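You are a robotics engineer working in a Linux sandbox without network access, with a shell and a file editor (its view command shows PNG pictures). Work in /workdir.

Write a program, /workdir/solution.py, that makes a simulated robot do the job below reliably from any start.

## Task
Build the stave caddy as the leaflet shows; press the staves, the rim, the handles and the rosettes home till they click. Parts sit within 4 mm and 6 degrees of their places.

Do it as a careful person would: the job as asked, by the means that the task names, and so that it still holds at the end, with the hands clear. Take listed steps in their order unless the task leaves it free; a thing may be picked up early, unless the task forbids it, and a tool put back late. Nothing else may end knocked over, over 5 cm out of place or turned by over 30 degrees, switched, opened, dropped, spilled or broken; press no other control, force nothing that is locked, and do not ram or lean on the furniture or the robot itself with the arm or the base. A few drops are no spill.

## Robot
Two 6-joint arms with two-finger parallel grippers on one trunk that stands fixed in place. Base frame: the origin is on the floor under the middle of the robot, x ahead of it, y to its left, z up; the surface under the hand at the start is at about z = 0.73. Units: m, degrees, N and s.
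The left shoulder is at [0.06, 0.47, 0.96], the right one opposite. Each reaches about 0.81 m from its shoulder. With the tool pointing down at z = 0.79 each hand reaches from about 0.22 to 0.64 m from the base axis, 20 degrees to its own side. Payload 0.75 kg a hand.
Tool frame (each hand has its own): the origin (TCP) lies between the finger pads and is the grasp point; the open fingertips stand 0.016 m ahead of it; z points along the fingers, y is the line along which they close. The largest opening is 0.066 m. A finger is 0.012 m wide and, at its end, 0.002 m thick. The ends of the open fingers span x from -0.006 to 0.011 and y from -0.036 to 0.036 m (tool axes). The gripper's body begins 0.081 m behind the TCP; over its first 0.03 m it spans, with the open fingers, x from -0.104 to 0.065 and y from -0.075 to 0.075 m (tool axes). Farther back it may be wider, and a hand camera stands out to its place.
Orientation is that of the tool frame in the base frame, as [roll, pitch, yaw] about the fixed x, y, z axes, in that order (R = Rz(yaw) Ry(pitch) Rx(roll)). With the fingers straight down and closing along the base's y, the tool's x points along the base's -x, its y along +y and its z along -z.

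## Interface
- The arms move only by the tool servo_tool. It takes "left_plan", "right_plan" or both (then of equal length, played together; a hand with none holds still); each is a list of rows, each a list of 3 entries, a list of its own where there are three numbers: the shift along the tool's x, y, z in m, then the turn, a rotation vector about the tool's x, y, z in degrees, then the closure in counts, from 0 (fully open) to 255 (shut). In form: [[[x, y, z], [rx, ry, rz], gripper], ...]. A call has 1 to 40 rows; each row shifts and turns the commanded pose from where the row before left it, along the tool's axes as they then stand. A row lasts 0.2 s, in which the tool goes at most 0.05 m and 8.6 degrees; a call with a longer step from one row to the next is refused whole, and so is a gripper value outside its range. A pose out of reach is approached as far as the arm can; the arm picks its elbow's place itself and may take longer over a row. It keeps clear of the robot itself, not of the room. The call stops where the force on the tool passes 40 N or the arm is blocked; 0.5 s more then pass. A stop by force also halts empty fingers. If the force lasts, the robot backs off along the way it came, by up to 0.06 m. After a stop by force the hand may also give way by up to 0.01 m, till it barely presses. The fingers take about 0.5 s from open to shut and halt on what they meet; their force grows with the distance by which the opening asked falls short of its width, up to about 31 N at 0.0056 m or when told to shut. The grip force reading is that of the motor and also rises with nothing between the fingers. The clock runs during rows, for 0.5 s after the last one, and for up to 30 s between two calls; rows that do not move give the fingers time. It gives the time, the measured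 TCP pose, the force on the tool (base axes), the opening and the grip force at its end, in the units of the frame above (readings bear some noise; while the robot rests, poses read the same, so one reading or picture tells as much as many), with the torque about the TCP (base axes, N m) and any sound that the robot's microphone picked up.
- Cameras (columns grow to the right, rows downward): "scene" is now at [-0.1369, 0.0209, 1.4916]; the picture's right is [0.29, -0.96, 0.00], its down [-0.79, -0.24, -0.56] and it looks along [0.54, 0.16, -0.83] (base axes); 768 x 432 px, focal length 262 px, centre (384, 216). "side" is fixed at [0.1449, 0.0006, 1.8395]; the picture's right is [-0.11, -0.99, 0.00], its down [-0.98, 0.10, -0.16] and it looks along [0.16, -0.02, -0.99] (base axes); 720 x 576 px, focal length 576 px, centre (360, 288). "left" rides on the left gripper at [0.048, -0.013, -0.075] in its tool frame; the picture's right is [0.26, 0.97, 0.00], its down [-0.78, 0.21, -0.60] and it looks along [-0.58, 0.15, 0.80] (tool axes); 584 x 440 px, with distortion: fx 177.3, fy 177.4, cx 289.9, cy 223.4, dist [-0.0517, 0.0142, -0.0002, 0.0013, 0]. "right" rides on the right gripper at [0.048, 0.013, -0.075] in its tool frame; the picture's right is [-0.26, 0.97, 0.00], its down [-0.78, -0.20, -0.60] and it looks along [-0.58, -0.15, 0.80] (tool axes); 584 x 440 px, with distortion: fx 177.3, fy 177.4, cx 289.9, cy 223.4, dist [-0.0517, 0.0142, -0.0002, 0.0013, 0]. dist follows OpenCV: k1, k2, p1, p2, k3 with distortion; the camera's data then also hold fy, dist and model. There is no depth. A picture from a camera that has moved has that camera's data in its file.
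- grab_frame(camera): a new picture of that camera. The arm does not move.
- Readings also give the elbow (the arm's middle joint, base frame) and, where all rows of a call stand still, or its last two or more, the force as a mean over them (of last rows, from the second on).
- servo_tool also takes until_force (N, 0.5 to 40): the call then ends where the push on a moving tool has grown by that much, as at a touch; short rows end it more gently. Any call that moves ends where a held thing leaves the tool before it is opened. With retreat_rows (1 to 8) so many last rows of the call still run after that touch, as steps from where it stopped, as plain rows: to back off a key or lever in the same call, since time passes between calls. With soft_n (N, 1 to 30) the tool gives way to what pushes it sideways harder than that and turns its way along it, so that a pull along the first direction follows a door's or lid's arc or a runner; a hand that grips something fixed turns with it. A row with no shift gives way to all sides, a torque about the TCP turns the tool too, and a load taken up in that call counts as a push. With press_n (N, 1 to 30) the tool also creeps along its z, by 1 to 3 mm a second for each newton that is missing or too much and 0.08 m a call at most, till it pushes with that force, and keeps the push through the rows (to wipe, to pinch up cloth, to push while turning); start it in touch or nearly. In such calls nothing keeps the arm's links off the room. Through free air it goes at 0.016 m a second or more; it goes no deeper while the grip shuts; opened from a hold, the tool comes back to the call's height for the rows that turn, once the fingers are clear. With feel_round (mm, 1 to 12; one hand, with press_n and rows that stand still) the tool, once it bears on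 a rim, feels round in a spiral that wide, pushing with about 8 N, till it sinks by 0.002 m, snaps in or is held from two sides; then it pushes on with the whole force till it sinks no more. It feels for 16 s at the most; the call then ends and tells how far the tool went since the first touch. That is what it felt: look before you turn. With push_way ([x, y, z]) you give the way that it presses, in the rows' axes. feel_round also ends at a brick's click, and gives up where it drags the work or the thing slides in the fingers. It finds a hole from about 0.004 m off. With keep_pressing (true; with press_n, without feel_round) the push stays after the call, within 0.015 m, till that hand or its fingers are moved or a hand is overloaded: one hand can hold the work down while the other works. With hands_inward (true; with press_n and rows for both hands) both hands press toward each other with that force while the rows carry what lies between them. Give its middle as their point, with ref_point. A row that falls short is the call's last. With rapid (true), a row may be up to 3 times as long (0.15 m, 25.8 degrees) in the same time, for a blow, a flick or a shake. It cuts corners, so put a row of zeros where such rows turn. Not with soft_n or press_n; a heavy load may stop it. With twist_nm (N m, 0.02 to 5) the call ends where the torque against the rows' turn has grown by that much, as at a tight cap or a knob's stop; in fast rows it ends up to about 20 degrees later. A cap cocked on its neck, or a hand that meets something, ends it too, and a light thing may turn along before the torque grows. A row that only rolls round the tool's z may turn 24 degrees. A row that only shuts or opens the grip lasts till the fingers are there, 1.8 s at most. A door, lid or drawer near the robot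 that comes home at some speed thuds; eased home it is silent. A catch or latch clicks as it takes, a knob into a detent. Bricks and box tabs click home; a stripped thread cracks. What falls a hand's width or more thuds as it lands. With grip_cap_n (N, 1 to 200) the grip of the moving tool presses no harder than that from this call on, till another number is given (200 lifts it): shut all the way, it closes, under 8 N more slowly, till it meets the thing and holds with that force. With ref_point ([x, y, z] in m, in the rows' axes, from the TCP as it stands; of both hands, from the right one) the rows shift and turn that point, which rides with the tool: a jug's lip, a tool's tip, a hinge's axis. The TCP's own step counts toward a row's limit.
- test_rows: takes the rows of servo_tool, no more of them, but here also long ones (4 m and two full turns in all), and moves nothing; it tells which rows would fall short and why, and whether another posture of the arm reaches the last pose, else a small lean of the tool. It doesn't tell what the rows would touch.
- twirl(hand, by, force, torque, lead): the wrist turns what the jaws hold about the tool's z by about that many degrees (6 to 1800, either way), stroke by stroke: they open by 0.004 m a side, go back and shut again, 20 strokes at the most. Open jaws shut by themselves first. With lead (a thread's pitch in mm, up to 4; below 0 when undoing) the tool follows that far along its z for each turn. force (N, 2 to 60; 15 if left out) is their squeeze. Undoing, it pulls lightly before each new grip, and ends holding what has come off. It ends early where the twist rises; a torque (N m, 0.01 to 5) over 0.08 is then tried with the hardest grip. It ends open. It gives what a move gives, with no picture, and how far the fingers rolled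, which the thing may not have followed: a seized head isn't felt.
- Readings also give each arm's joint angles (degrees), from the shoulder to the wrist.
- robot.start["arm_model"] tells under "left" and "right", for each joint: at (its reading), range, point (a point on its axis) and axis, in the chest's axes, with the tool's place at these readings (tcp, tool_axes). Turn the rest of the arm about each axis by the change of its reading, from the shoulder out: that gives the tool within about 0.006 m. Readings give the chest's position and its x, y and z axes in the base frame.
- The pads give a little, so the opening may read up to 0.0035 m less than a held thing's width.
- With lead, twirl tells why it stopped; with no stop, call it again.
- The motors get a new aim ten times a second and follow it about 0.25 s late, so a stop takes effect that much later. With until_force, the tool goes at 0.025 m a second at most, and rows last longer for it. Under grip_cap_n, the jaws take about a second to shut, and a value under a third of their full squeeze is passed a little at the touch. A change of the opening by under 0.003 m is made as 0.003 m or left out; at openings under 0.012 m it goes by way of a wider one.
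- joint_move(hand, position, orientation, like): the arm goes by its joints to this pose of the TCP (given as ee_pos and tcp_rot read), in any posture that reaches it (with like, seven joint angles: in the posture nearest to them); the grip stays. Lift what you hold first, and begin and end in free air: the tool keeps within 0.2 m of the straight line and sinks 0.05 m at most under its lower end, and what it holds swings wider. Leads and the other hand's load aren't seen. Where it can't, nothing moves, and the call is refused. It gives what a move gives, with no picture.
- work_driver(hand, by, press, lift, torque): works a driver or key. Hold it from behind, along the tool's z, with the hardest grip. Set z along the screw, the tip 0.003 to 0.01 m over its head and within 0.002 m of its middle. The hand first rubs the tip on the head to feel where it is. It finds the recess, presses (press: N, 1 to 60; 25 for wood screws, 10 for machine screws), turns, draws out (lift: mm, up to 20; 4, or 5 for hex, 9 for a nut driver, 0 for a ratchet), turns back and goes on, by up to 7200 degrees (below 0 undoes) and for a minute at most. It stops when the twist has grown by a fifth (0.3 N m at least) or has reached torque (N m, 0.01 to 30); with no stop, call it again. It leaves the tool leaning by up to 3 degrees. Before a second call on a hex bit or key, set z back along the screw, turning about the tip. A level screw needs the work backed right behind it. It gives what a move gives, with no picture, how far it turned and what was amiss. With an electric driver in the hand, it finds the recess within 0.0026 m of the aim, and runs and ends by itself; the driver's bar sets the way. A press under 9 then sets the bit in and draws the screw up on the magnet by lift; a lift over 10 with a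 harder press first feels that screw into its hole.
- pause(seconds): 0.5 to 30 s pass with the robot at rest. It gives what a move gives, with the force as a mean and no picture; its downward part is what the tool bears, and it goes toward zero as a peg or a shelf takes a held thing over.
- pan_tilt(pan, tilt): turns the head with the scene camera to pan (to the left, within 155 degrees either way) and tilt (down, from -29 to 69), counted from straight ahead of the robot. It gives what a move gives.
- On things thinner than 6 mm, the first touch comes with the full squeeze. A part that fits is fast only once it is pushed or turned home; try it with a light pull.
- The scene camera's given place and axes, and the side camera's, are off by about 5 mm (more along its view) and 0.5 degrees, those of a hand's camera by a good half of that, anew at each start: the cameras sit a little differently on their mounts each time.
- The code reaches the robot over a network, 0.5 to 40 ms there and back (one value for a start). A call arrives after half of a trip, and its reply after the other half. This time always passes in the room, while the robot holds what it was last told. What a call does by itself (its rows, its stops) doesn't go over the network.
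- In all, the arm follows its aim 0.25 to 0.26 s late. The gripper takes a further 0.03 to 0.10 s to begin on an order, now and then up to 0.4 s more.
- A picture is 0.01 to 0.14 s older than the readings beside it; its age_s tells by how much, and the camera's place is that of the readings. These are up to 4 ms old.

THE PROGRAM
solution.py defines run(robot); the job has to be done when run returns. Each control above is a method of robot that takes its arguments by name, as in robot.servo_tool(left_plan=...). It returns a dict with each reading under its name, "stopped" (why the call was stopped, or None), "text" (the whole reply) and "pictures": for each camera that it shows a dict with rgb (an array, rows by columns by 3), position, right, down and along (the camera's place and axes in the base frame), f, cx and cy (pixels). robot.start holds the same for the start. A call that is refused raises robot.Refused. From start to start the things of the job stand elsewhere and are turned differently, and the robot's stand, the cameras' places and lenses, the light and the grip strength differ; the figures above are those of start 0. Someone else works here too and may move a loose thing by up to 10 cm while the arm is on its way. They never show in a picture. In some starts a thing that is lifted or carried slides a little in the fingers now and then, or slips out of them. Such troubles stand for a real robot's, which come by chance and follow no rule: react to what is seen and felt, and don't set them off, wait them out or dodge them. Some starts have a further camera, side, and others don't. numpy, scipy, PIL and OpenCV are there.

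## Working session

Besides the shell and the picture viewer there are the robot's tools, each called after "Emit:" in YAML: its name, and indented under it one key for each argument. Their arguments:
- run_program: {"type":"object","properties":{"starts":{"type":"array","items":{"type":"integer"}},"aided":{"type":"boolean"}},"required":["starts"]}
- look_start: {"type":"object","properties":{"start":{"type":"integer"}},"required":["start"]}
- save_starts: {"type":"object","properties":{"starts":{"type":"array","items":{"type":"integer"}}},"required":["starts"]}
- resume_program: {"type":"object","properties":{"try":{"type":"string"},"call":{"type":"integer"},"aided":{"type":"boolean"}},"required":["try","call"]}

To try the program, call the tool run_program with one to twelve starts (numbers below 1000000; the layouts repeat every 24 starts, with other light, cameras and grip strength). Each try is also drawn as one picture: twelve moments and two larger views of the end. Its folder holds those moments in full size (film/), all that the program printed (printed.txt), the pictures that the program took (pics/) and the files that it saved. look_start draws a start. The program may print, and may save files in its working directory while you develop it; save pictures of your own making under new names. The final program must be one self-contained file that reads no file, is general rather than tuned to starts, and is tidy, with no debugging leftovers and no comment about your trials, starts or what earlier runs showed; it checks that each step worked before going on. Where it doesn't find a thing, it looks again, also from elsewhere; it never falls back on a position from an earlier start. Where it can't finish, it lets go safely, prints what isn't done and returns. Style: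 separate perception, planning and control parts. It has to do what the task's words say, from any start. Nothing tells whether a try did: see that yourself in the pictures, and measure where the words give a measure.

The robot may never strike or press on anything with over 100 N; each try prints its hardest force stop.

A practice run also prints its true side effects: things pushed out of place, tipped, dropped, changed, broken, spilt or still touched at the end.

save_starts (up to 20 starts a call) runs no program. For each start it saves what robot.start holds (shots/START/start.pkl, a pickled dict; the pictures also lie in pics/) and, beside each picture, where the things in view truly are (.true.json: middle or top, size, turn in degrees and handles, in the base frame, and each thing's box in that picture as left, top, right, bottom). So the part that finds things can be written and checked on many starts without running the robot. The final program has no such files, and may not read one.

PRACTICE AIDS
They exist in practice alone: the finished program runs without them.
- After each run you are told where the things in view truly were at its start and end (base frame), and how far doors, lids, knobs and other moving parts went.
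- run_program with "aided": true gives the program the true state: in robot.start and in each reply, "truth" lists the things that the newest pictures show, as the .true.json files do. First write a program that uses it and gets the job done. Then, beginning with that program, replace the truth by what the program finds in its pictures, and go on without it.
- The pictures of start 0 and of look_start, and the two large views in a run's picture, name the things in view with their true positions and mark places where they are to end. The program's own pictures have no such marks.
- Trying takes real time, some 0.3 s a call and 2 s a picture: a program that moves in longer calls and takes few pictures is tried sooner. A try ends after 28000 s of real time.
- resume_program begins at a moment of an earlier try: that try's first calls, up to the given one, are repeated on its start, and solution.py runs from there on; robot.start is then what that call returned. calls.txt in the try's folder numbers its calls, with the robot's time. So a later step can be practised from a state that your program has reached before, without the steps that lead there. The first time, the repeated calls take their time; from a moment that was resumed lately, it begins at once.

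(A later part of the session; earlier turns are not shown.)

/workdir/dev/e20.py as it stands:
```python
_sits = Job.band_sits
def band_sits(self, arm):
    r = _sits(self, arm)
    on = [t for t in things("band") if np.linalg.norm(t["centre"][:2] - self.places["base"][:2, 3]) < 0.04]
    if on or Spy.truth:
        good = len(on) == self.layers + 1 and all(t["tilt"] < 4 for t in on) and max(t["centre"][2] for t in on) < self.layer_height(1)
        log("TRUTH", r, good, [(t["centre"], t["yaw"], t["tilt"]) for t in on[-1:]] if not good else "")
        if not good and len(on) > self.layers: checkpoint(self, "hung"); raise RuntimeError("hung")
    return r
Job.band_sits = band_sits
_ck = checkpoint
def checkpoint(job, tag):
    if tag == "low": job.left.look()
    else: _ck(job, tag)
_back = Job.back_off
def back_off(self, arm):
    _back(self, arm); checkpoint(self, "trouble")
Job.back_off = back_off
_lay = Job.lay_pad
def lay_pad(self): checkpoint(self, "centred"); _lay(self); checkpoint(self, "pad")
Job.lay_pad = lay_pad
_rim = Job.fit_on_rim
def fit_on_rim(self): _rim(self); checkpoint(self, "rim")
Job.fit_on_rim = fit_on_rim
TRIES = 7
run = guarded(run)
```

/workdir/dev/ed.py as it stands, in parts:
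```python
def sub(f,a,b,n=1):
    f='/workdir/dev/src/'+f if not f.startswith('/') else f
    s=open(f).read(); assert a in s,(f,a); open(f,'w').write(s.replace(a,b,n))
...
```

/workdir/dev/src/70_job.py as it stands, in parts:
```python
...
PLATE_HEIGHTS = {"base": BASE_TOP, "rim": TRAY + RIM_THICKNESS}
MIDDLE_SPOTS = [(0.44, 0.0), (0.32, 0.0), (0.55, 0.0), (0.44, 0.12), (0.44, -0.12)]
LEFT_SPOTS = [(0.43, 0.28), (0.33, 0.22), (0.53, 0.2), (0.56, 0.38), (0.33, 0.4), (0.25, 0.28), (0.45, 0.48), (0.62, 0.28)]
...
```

View /workdir/v/b.png

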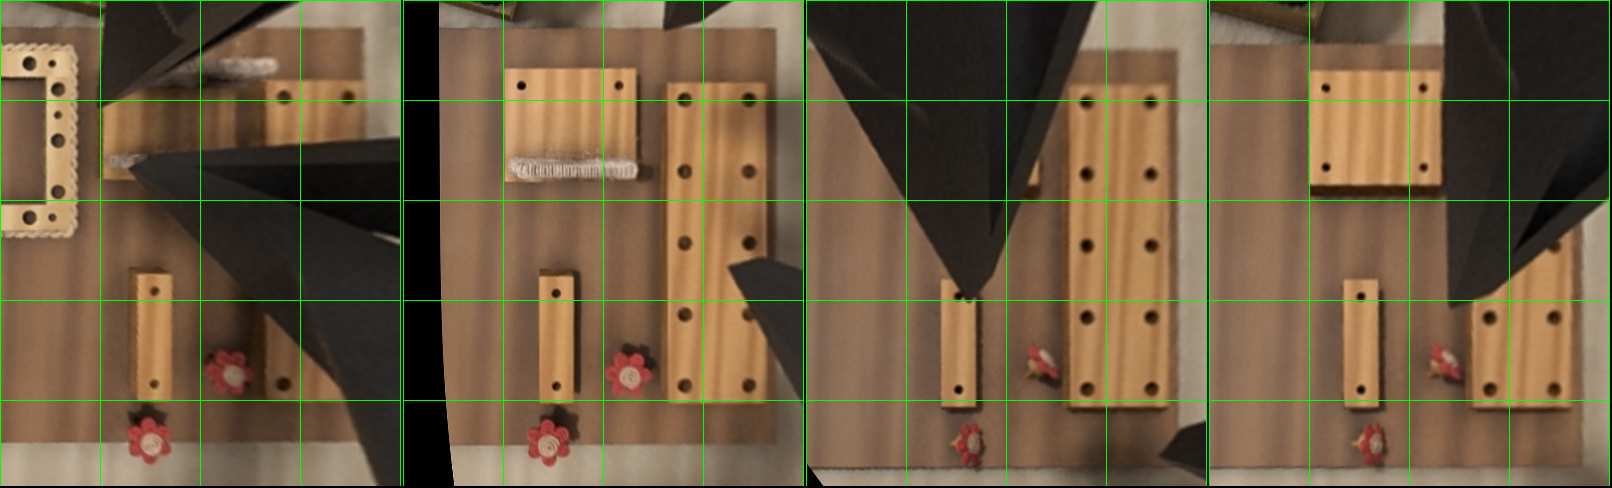

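View /workdir/v/a.png

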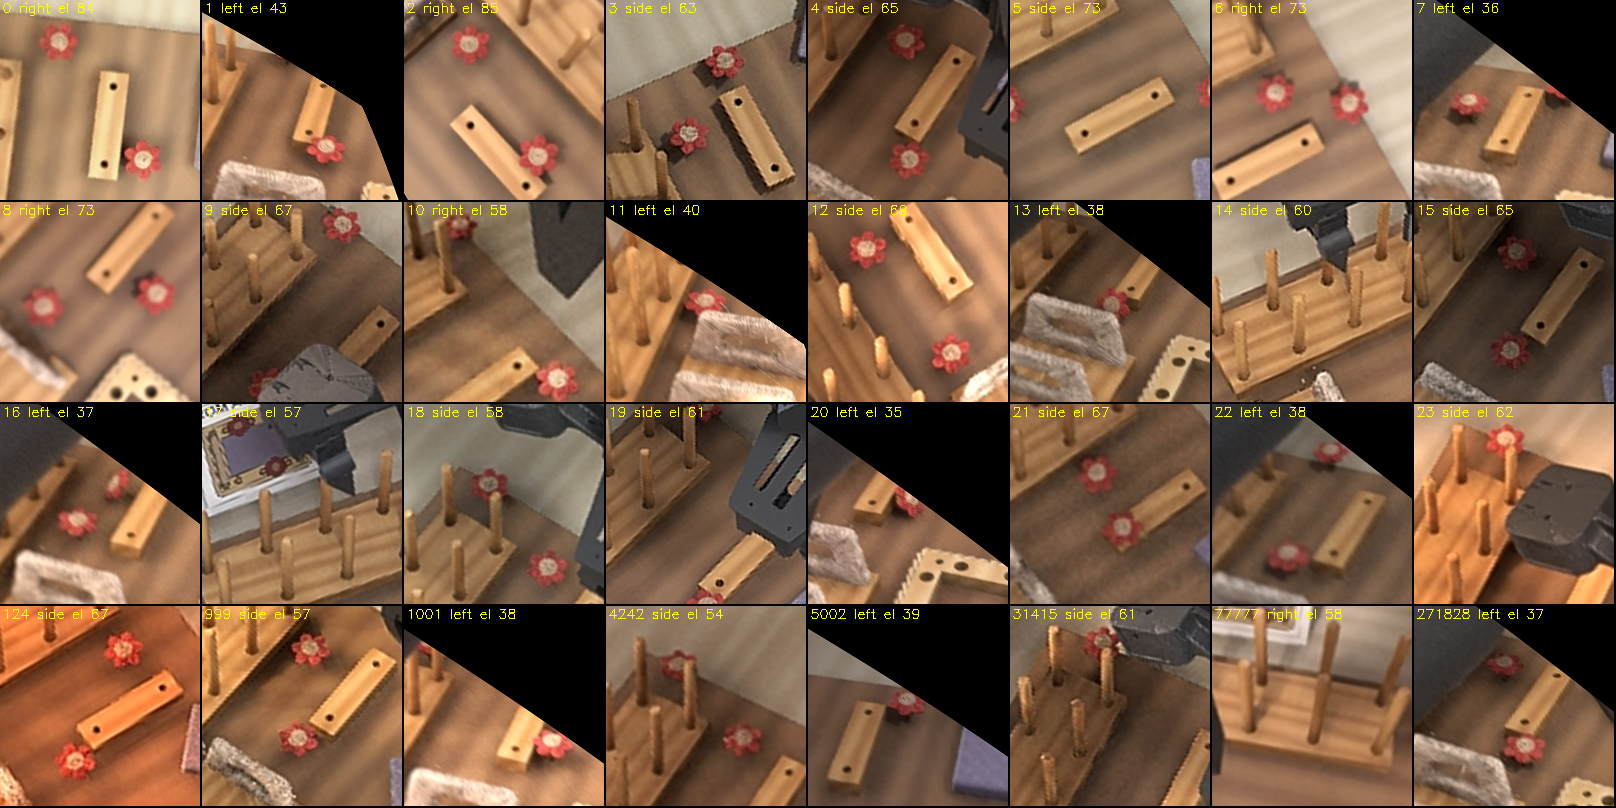

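```bash
cd /workdir/runs; for d in 035* 040* 043*; do echo "== $d $(wc -l < $d/calls.txt)"; grep -n -B2 -A1 "left the tool\|thud\|slid" $d/log.txt | grep -v "^--" | cut -c1-170 | head -14; done
```

```text
== 035_start10 172
== 035_start11 649
252-[588] caddy [ 23.73 -32.77] 13.161 [0.15 0.67 0.67 0.   0.19] [0.4  0.79 0.81 0.76 0.45 0.66 0.76 0.59 0.   0.7 ]
253-[588] TROUBLE the base is no longer where it was
254:[591]    >> stopped in row 17 (left hand): the held thing left the tool; the commanded pose is now the measured one
255:[591] TROUBLE the left arm was stopped: stopped in row 17 (left hand): the held thing left the tool; the commanded pose is now the measured one
256-[596] caddy [-0.66 -0.11] -0.157 [0.75] [0.69 0.94 0.64 0.55 0.88 0.86 0.72 0.86 0.75 0.59]
== 035_start5 636
== 035_start6 383
== 035_start7 485
== 035_start8 273
== 040_start12 687
== 040_start13 522
158-[478] band again [ 0.36 -0.43  1.05] 0.97
159-[481] closed 0.006 [-0.36 -0.2   0.41]
160:[482]    >> stopped in row 7 (left hand): the held thing left the tool; the commanded pose is now the measured one
161:[482] TROUBLE the left arm was stopped: stopped in row 7 (left hand): the held thing left the tool; the commanded pose is now the measured one
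162-[485] checkpoint trouble
== 040_start15 397
== 040_start16 79
== 040_start18 215
== 040_start19 860
== 040_start20 914
== 040_start21 476
== 043_start0 398
19-[90] closed 0.007 [-0.49  0.08 -0.34]
20-[93] caddy [-0.13  0.18  0.  ] 0.001 [1.] [1.   1.   1.   1.   1.   1.   1.   1.   0.91 1.  ]
21:[94]    >> stopped in row 8 (right hand): the held thing left the tool; the commanded pose is now the measured one
22:[94] TROUBLE the right arm was stopped: stopped in row 8 (right hand): the held thing left the tool; the commanded pose is now the measured one
23-[97] checkpoint trouble
== 043_start1 19
== 043_start12 560
== 043_start16 1040
194-[595] band again [ 0.26 -0.8   0.  ] 0.635
195-[598] closed 0.006 [0.76 0.07 0.72]
196:[600]    >> heard: thud | stopped in row 8 (left hand): the held thing left the tool; the commanded pose is now the measured one
197:[600] TROUBLE the left arm was stopped: stopped in row 8 (left hand): the held thing left the tool; the commanded pose is now the measured one
198-[603] checkpoint trouble
215-[641] rim again [-0.05  0.36  0.12] 0.251 0.978
216-[647] closed 0.022 [ 0.79  0.25 -0.44]
217:[648]    >> stopped in row 7 (right hand): the held thing left the tool; the commanded pose is now the measured one
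218:[648] TROUBLE the right arm was stopped: stopped in row 7 (right hand): the held thing left the tool; the commanded pose is now the measured one
219-[651] checkpoint trouble
== 043_start18 291
== 043_start2 422
== 043_start22 529
153-[471] band again [-1.03  0.94  0.  ] 0.603
154-[477] closed 0.007 [ 0.43  0.85 -2.45]
155:[479]    >> heard: thud | stopped in row 8 (left hand): the held thing left the tool; the commanded pose is now the measured one
156:[479] TROUBLE the left arm was stopped: stopped in row 8 (left hand): the held thing left the tool; the commanded pose is now the measured one
157-[482] checkpoint trouble
== 043_start3 943
126-[370] band again [-0.71  0.43  0.  ] 0.708
127-[373] closed 0.006 [-0.05  0.47 -0.05]
128:[374]    >> stopped in row 6 (left hand): the held thing left the tool; the commanded pose is now the measured one
129:[374] TROUBLE the left arm was stopped: stopped in row 6 (left hand): the held thing left the tool; the commanded pose is now the measured one
130-[377] checkpoint trouble
== 043_start4 483
== 043_start7 444
```

```bash
cd /workdir/dev; grep -v "caddy" ../runs/043_start18/log.txt | tail -32 | cut -c1-180; python - <<'E'
from ed import *
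sub('70_job.py','MIDDLE_SPOTS = [(0.44, 0.0), (0.32, 0.0), (0.55, 0.0), (0.44, 0.12), (0.44, -0.12)]','MIDDLE_SPOTS = [(x, y) for y in (0.0, 0.12, -0.12) for x in (0.44, 0.32, 0.55)]')
E
./build.sh devlog.py e20.py; python -c "import lib"; cat src/42_staves.py src/44_bands.py src/48_caddy.py
```

```text
[159] press 2 [  6.   -5.6  -4.8 -11.9   1. ] [  9.5  -5.7  -4.4 -21.6   6.9] 0
[160] try 3 0 [ 0.45 -0.37  4.65] [ 0.62  1.28 -1.55] [ -3.62  -0.42 -21.09] [2.7 2.9 0.4]
[164] stave 1 hole 2 0.9 25.0
[166] racked [-0.28 -0.05  0.  ] 0.836 0.773
[170] closed 0.008 [-0.07 -0.19  0.22]
[175] held [-0.61  0.04  0.27] 1.038 0.875
[184] press 2 [ 6.   1.1  2.3  1.5 10. ] [ 9.5 -2.  -3.   0.6 14.5] 0
[185] try 0 0 [-1.23 -0.26  2.63] [1.59 3.52 1.7 ] [-1.98 -3.21  0.61] [0.  0.4 0.1]
[194] press 2 [ 6.  -1.2 -1.2  0.1  8.6] [ 9.5 -0.9 -0.7 -0.1 12.8] 0
[195] try 1.5 0 [-0.7  -0.69  3.34] [0.38 1.37 0.57] [ 0.31  0.18 -0.06] [-0.4 -0.5 -0.3]
[204] press 2 [ 6.  -1.7 -1.  -0.4  8.7] [ 9.5 -0.1  0.7 -0.5 13.9] 0
[205] try -1.5 0 [-0.36 -0.13  5.46] [ 0.81  2.54 -0.01] [-0.72 -0.64 -0.33] [1.2 0.6 0.6]
[214] press 2 [ 6.  -1.1 -0.7 -0.7  9.8] [ 9.5 -1.2 -0.8 -0.9 13.8] 0
[215] try 0 1.5 [-0.16  0.84  4.77] [-0.09  1.26 -0.43] [-1.93 -0.31 -0.76] [-0.1  0.6 -0.6]
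[224] press 2 [ 6.  -1.1 -1.1 -1.2  9.4] [ 9.5 -1.6 -1.7 -1.3 13.3] 0
[225] try 0 -1.5 [0.56 0.95 6.09] [-0.07  0.73 -0.74] [-0.08 -2.9  -1.09] [ 0.4 -0.3 -1.9]
[232] press 2 [ 6.  -0.9 -0.4 -1.6 10.7] [  9.5 -10.7 -10.1 -20.8   0.2] 0
[233] try 3 0 [-0.33  0.04  4.24] [-0.84 -0.25 -1.27] [-10.41  -8.71 -22.16] [-0.5 -0.8 -0.9]
[237] in hole? [14.41  5.33 -0.24] 0.508 0.64
[244] press 1 [  6.   -1.4  -0.5 -24.7  -1.7] [  6.   -1.4  -0.5 -24.7  -1.7] 0
[246] tapped False False
[248] in hole? [7.16 9.25 0.28] 0.111 0.5
[257] press 1 [  6.   -0.2  -1.1 -17.8  -0.9] [  6.   -0.2  -1.1 -17.8  -0.9] 0
[259] tapped False False
[261] in hole? [-11.06   2.52   0.33] 0.099 0.563
[270] press 1 [  6.   -0.4  -3.5 -28.7   0.4] [  6.   -0.4  -3.5 -28.7   0.4] 0
[272] tapped False False
[274] in hole? [13.07  6.2  -0.1 ] 0.358 0.494
[282] press 1 [  6.   -1.   -0.7 -20.9  -1.1] [  6.   -1.   -0.7 -20.9  -1.1] 0
[284] tapped False False
[287] checkpoint trouble
[290] checkpoint trouble


# ======================================================================================
# Perception: the parts
# ======================================================================================

RACKED = (TRAY + RACK_HEIGHT + 4 * MM, TRAY + STAVE_LENGTH - STAVE_TAPER)


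def find_rack(views, middle):
    """The pose of the stave rack, by its two rows of staves, and how clearly each stave shows."""
    chart = Chart(middle, 0.24, 0.0, 1.6 * MM)
    layer = np.concatenate([standing_score(views, rows, *RACKED) for rows in np.array_split(chart.points, 6)])
    layer = cv2.dilate(layer.astype(np.float32), np.ones((3, 3)))

    def paint(x, y):
        return (np.hypot(x[..., None] - RACK_PLACES[:, 0], y[..., None] - RACK_PLACES[:, 1]) < 1.6 * MM).any(-1)

    def score(trials):
        return standing_score(views, laid_out(trials, RACK_PLACES), *RACKED).mean(1)

    guesses = chart.matches(layer, paint, 0.11, np.arange(-45, 45.1, 1.5), 4, 0.006)
    best = max((climb(score, guess[:3], (MM, MM, 0.6), 4) for guess in guesses), key=lambda fit: fit[1])[0]
    rack = flat_pose(*best[:2], TRAY, best[2])
    return rack, standing_score(views, apply(rack, RACK_PLACES), *RACKED)


def stave_outline(eye, feet, tops, bare, with_foot=False):
    """Points and tangents of staves as seen from the eye: the sides, from the share bare of their
    length up, then the top face and, if wanted, the near half of the foot."""
    feet, tops = np.asarray(feet)[..., None, :], np.asarray(tops)[..., None, :]
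    axis = unit(tops - feet)
    side = unit(np.cross(axis, tops - eye))
    front = np.cross(axis, side)
    centres = feet + np.linspace(bare, 0.95, 6)[:, None] * (tops - feet)
    points = [centres + STAVE_RADIUS * side, centres - STAVE_RADIUS * side]
    tangents = [np.broadcast_to(axis, centres.shape)] * 2
    arcs = [(tops, STAVE_END_RADIUS, np.arange(0, 360, 36))]
    if with_foot:
        arcs.append((feet + STAVE_TAPER * axis, STAVE_RADIUS, np.linspace(-50, 50, 8)))
    for centre, radius, angles in arcs:
        cos, sin = np.cos(np.radians(angles))[:, None], np.sin(np.radians(angles))[:, None]
        points.append(centre + radius * (cos * front + sin * side))
        tangents.append(cos * side - sin * front)
    return np.concatenate(points, -2), np.concatenate(tangents, -2)


def fit_stave(views, ends, grid, spread, bare, with_foot=False):
    """The foot and the top of a stave whose ends(parameters) are nearly known, and the fit's support."""
    def outline(parameters, eye):
        return stave_outline(eye, *ends(parameters), bare, with_foot)

    trials = np.array(list(itertools.product(*grid)), float)
    scores = np.mean([edge_strength(view, *outline(trials, view.eye))[0].mean(1) for view in views], 0)
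    scores -= 0.01 * (soften(trials / spread, 1) ** 2).sum(1)
    parameters, marks = fit_outline(views, outline, spread, trials[scores.argmax()], reaches=(2.0, 1.5))
    return *ends(parameters), support(marks)


def sight_loose_stave(view, foot):
    """Foot, top and support of a stave that stands in the hole with this foot, and may lean."""
    def ends(shift):
        lean = shift @ np.eye(3)[:2] * MM
        return foot + 0 * lean, foot + STAVE_LENGTH * unit(lean + STAVE_LENGTH * UP)

    return fit_stave([view], ends, [np.arange(-14, 14.1, 0.75)] * 2, (8, 8), 0.2)


def sight_held_stave(views, tool, stave):
    """The pose of the stave in the fingers, which may have swung in them or slid, and its support."""
    foot, top = apply(stave, [(0, 0, 0), STAVE_LENGTH * UP])
    across = tool[:3, 1]
    along = unit(np.cross(across, UP))

    def ends(p):
        upper = top + p[..., 2:] @ np.array([along, across]) * MM
        lower = foot + p[..., :2] @ np.array([along, across]) * MM
        return upper + STAVE_LENGTH * unit(lower - upper), upper

    views = [view.riding_with(views[-1]) for view in views]
    grid = [np.arange(-26, 26.1, 1), np.arange(-4, 4.1, 1), np.arange(-9, 9.1, 1), [0]]
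    foot, top, backing = fit_stave(views, ends, grid, (6, 1.5, 2, 0.5), 0.06, with_foot=True)
    return pose(foot, turn_onto(stave[:3, 2], top - foot) @ stave[:3, :3]), backing


def ring_line(half_x, half_y, radius, step):
    """Points and tangents along a rectangle with rounded corners."""
    points, tangents = [], []
    for angle, (out, along) in zip((0, 90, 180, 270), itertools.cycle([(half_x, half_y), (half_y, half_x)])):
        straight = np.linspace(radius - along, along - radius, int(2 * along / step))
        points += [out * heading(angle) + s * heading(angle + 90) for s in straight]
        points.append((out - radius) * heading(angle) + (along - radius) * heading(angle + 90) + radius * heading(angle + 45))
        tangents += [heading(angle + 90)] * len(straight) + [heading(angle + 135)]
    return np.array(points), np.array(tangents)


BAND_LINE = ring_line(*BAND_HALF, BAND_CORNER, 3.5 * MM)


def band_wall(places, eye):
    """Middle points and tangents of a band's wall, and the offsets to its outline as seen from the eye."""
    axes, origins = np.swapaxes(places[..., :3, :3], -1, -2), places[..., None, :3, 3]
    centres, tangents, up = (BAND_LINE[0] + BAND_HEIGHT / 2 * UP) @ axes + origins, BAND_LINE[1] @ axes, axes[..., 2:, :]
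    side = unit(np.cross(tangents, centres - eye))
    return centres, tangents, 3 * MM * side + 5.2 * MM * np.sign((side * up).sum(-1, keepdims=True)) * up


def band_outline(place, eye):
    """Points and tangents of both outlines of a band's wall."""
    centres, tangents, offsets = band_wall(place, eye)
    return np.vstack([centres + offsets, centres - offsets]), np.vstack([tangents, tangents])


def band_relief(view, places):
    """How clearly the wall of a band at each of these poses stands out from both its sides (0 to 1)."""
    if "relief" not in view.cache:
        light = cv2.GaussianBlur(np.log(view.rgb + 25), (0, 0), 0.8)
        grey = light.mean(2, keepdims=True)
        view.cache["relief"] = np.dstack([0.6 * grey + 1.5 * (light - grey), 0.5 * roughness(view)]).astype(np.float32)
    centres, tangents, offsets = band_wall(places, view.eye)
    beyond = offsets + 3 * MM * unit(np.cross(tangents, np.cross(offsets, tangents)))
    pixels = view.project(np.array([centres + beyond, centres - beyond, centres + 0.55 * offsets, centres - 0.55 * offsets]))
    looks = view.read(pixels, view.cache["relief"])
    looks = ndimage.uniform_filter1d(looks, 3, axis=-2, mode="wrap")
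    contrast = np.linalg.norm(looks[:2, None] - looks[2:], axis=-1).min((0, 1))
    shown = (view.read(pixels, view.free) > 0.99).all(0)
    return (shown * contrast / (contrast + 0.15)).sum(-1) / np.maximum(shown.sum(-1), 0.5 * shown.shape[-1])


def roughness(view):
    """How busy the picture is about each pixel, from 0 to 1."""
    if "rough" not in view.cache:
        light = cv2.GaussianBlur(np.log(view.rgb + 25), (0, 0), 0.8)
        slope = np.hypot(cv2.Sobel(light, cv2.CV_32F, 1, 0), cv2.Sobel(light, cv2.CV_32F, 0, 1)).mean(2) / 8
        view.cache["rough"] = cv2.GaussianBlur(slope / (slope + 0.04), (0, 0), 1.0)
    return view.cache["rough"]


def band_guesses(view, middle, half, z):
    """Poses of rings that are as large as a band and rougher than what is about them."""
    chart = Chart(middle, half, z + 0.6 * BAND_HEIGHT, 2 * MM)
    shown = view.shows(chart.points)
    if not shown.any():
        return []
    layer = chart.of(view, roughness(view))
    layer = shown * (layer - np.median(layer[shown]))

    def paint(x, y):
        beyond = box_distance(x, y, *BAND_HALF, BAND_CORNER)
        wall, inside, outside = np.abs(beyond) < 4 * MM, np.abs(beyond + 20 * MM) < 6 * MM, np.abs(beyond - 16 * MM) < 4 * MM
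        return wall / wall.sum() - 0.7 * inside / inside.sum() - 0.3 * outside / outside.sum()

    found = chart.matches(layer, paint, 0.1, np.arange(0, 180, 4), 6, 0.06)
    return [flat_pose(x, y, z, yaw) for x, y, yaw, score in found if score > 0.16]


def fit_band(views, place):
    """The pose of a band that lies flat, from a guess, and how well its outline and relief bear it out."""
    def relief(trials):
        places = np.array([moved(place, trial) for trial in trials])
        return np.mean([band_relief(view, places) for view in views], 0)

    start, best = climb(relief, np.zeros(3), (4, 4, 2.5), 3)
    change, marks = fit_outline(views, lambda c, eye: band_outline(moved(place, start + c), eye), (2, 2, 1.5), reaches=(3, 2, 1.5))
    return moved(place, start + change), (support(marks) + best) / 2


def band_contrast(view, places):
    """How clearly the colour changes across the outline of a band at each of these poses (0 to 1)."""
    if "hue" not in view.cache:
        light = cv2.GaussianBlur(np.log(view.rgb + 25), (0, 0), 1.0)
        view.cache["hue"] = 4 * light - 3.7 * light.mean(2, keepdims=True)
    centres, tangents, offsets = band_wall(places, view.eye)
    across = 1.5 * MM * unit(np.cross(tangents, np.cross(offsets, tangents)))
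    pixels = view.project(centres + np.multiply.outer([1, -1], [offsets - across, offsets + across]))
    hues, shown = view.read(pixels, view.cache["hue"]), (view.read(pixels, view.free) > 0.99).all(1)
    changes = ndimage.uniform_filter1d((hues[:, 0] - hues[:, 1]) * shown[..., None], 5, axis=-2, mode="wrap")
    contrast = np.linalg.norm(changes, axis=-1)
    return (contrast / (contrast + 0.15) * shown).sum((0, -1)) / np.maximum(shown.sum((0, -1)), 0.6 * shown.shape[-1])


def sight_held_band(views, tools, load):
    """The pose in the tool frame of a band that may have slid or swung in the fingers, and its contrast."""
    def slid(trial):
        return nudged(np.eye(4), (trial[0], 0, trial[1], trial[3], trial[2], 0))

    def score(trials):
        loads = np.array([slid(trial) for trial in trials]) @ np.diag([1, 0.985, 1, 1]) @ load
        contrast = np.mean([band_contrast(view, tool @ loads) for view, tool in zip(views, tools)], 0)
        return contrast - 0.008 * (soften(trials / (5, 1.5, 2, 0.7), 1) ** 2).sum(1)

    trials = np.array(list(itertools.product(np.arange(-9.6, 9.7, 1.6), (-3, 0, 3, 6), range(-15, 16, 3), [0])))
    best, contrast = climb(score, trials[score(trials).argmax()], (1, 2, 2, 1))
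    note("held band", best, contrast)
    return slid(best) @ load, contrast


def colour_shares(view, place, colour):
    """For each of a band's four walls, the share of its visible top that has this colour."""
    top = apply(place, BAND_LINE[0] + (BAND_HEIGHT - 3 * MM) * UP)
    red, green, blue = view.read(view.project(top), cv2.GaussianBlur(view.rgb + 10, (0, 0), 1)).T
    brown = (red > 1.5 * blue) & (red * blue < 1.17 * green ** 2)
    colours = np.select([brown, red + blue - 2 * green > 21, green < 120], ["brown", "pink", "black"], "cream")
    walls = view.shows(top)[:, None] & (BAND_LINE[1] @ np.array([heading(angle) for angle in (0, 90, 180, 270)]).T > 0.9)
    return (colours == colour) @ walls.astype(float) / np.maximum(walls.sum(0), 8)


def find_bands(view, middle, half, z):
    """The poses of the bands that the view seems to show at height z, by colour."""
    found = {}
    for place, backing in sorted((fit_band([view], guess) for guess in band_guesses(view, middle, half, z)), key=lambda fit: -fit[1]):
        for colour in BANDS:
            if backing > 0.47 and colour_shares(view, place, colour).mean() > 0.6:
                found.setdefault(colour, place)
    return found


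def fit_board(view, place, holes, radius, depth, standing, bare):
    """The pose of a drilled board's top, from a guess, by its free holes and by the staves in the others,
    of which the share bare is hidden from below.

    Returns the pose, the fit's support, and the support for each hole or its stave.
    """
    def outline(change, eye):
        mouths = apply(moved(place, change), holes)
        staves = stave_outline(eye, mouths - depth * UP, mouths + (STAVE_LENGTH - depth) * UP, bare)
        rings = circles(mouths, radius, 22)
        return [np.where(standing[:, None, None], stave, ring.reshape(stave.shape)).reshape(-1, 3)
                for stave, ring in zip(staves, rings)]

    points, tangents = outline(np.zeros(3), view.eye)
    trials = np.array(list(itertools.product(np.arange(-9, 9.1, 1.5), np.arange(-9, 9.1, 1.5), (-2, 0, 2), [0])))
    placed = laid_out(trials[:, :3] * [MM, MM, 1] + [*place[:2, 3], 0], points - place[:3, 3] * [1, 1, 0])
    starts = [np.zeros(4), trials[edge_strength(view, placed, tangents)[0].mean(1).argmax()]]
    spread = (10, 10, 10, 2 if standing.all() else 0.01)
    change, marks = max((fit_outline([view], outline, spread, start) for start in starts), key=lambda fit: support(fit[1]))
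    return moved(place, change), support(marks), np.array([support(each) for each in marks.reshape(len(holes), -1)])


def fit_caddy(view, place, standing, layers):
    """fit_board for the base, with these staves standing and so many bands about them."""
    bare = max(0.3, (HOLE_DEPTH + layers * BAND_HEIGHT + 2 * MM) / STAVE_LENGTH)
    if not standing.all():
        view = view.behind([apply(place, PAD_BODY)])
    return fit_board(view, place, STAVE_HOLES, HOLE_RADIUS, HOLE_DEPTH, standing, bare)


def fit_rack(view, place, racked):
    """fit_board for the stave rack, whose pose is that of its underside."""
    top, backing, each = fit_board(view, shifted(place, RACK_HEIGHT * UP), RACK_PLACES, RACK_HOLE_RADIUS, RACK_HEIGHT, racked, 0.3)
    return shifted(top, -RACK_HEIGHT * UP), backing, each
```

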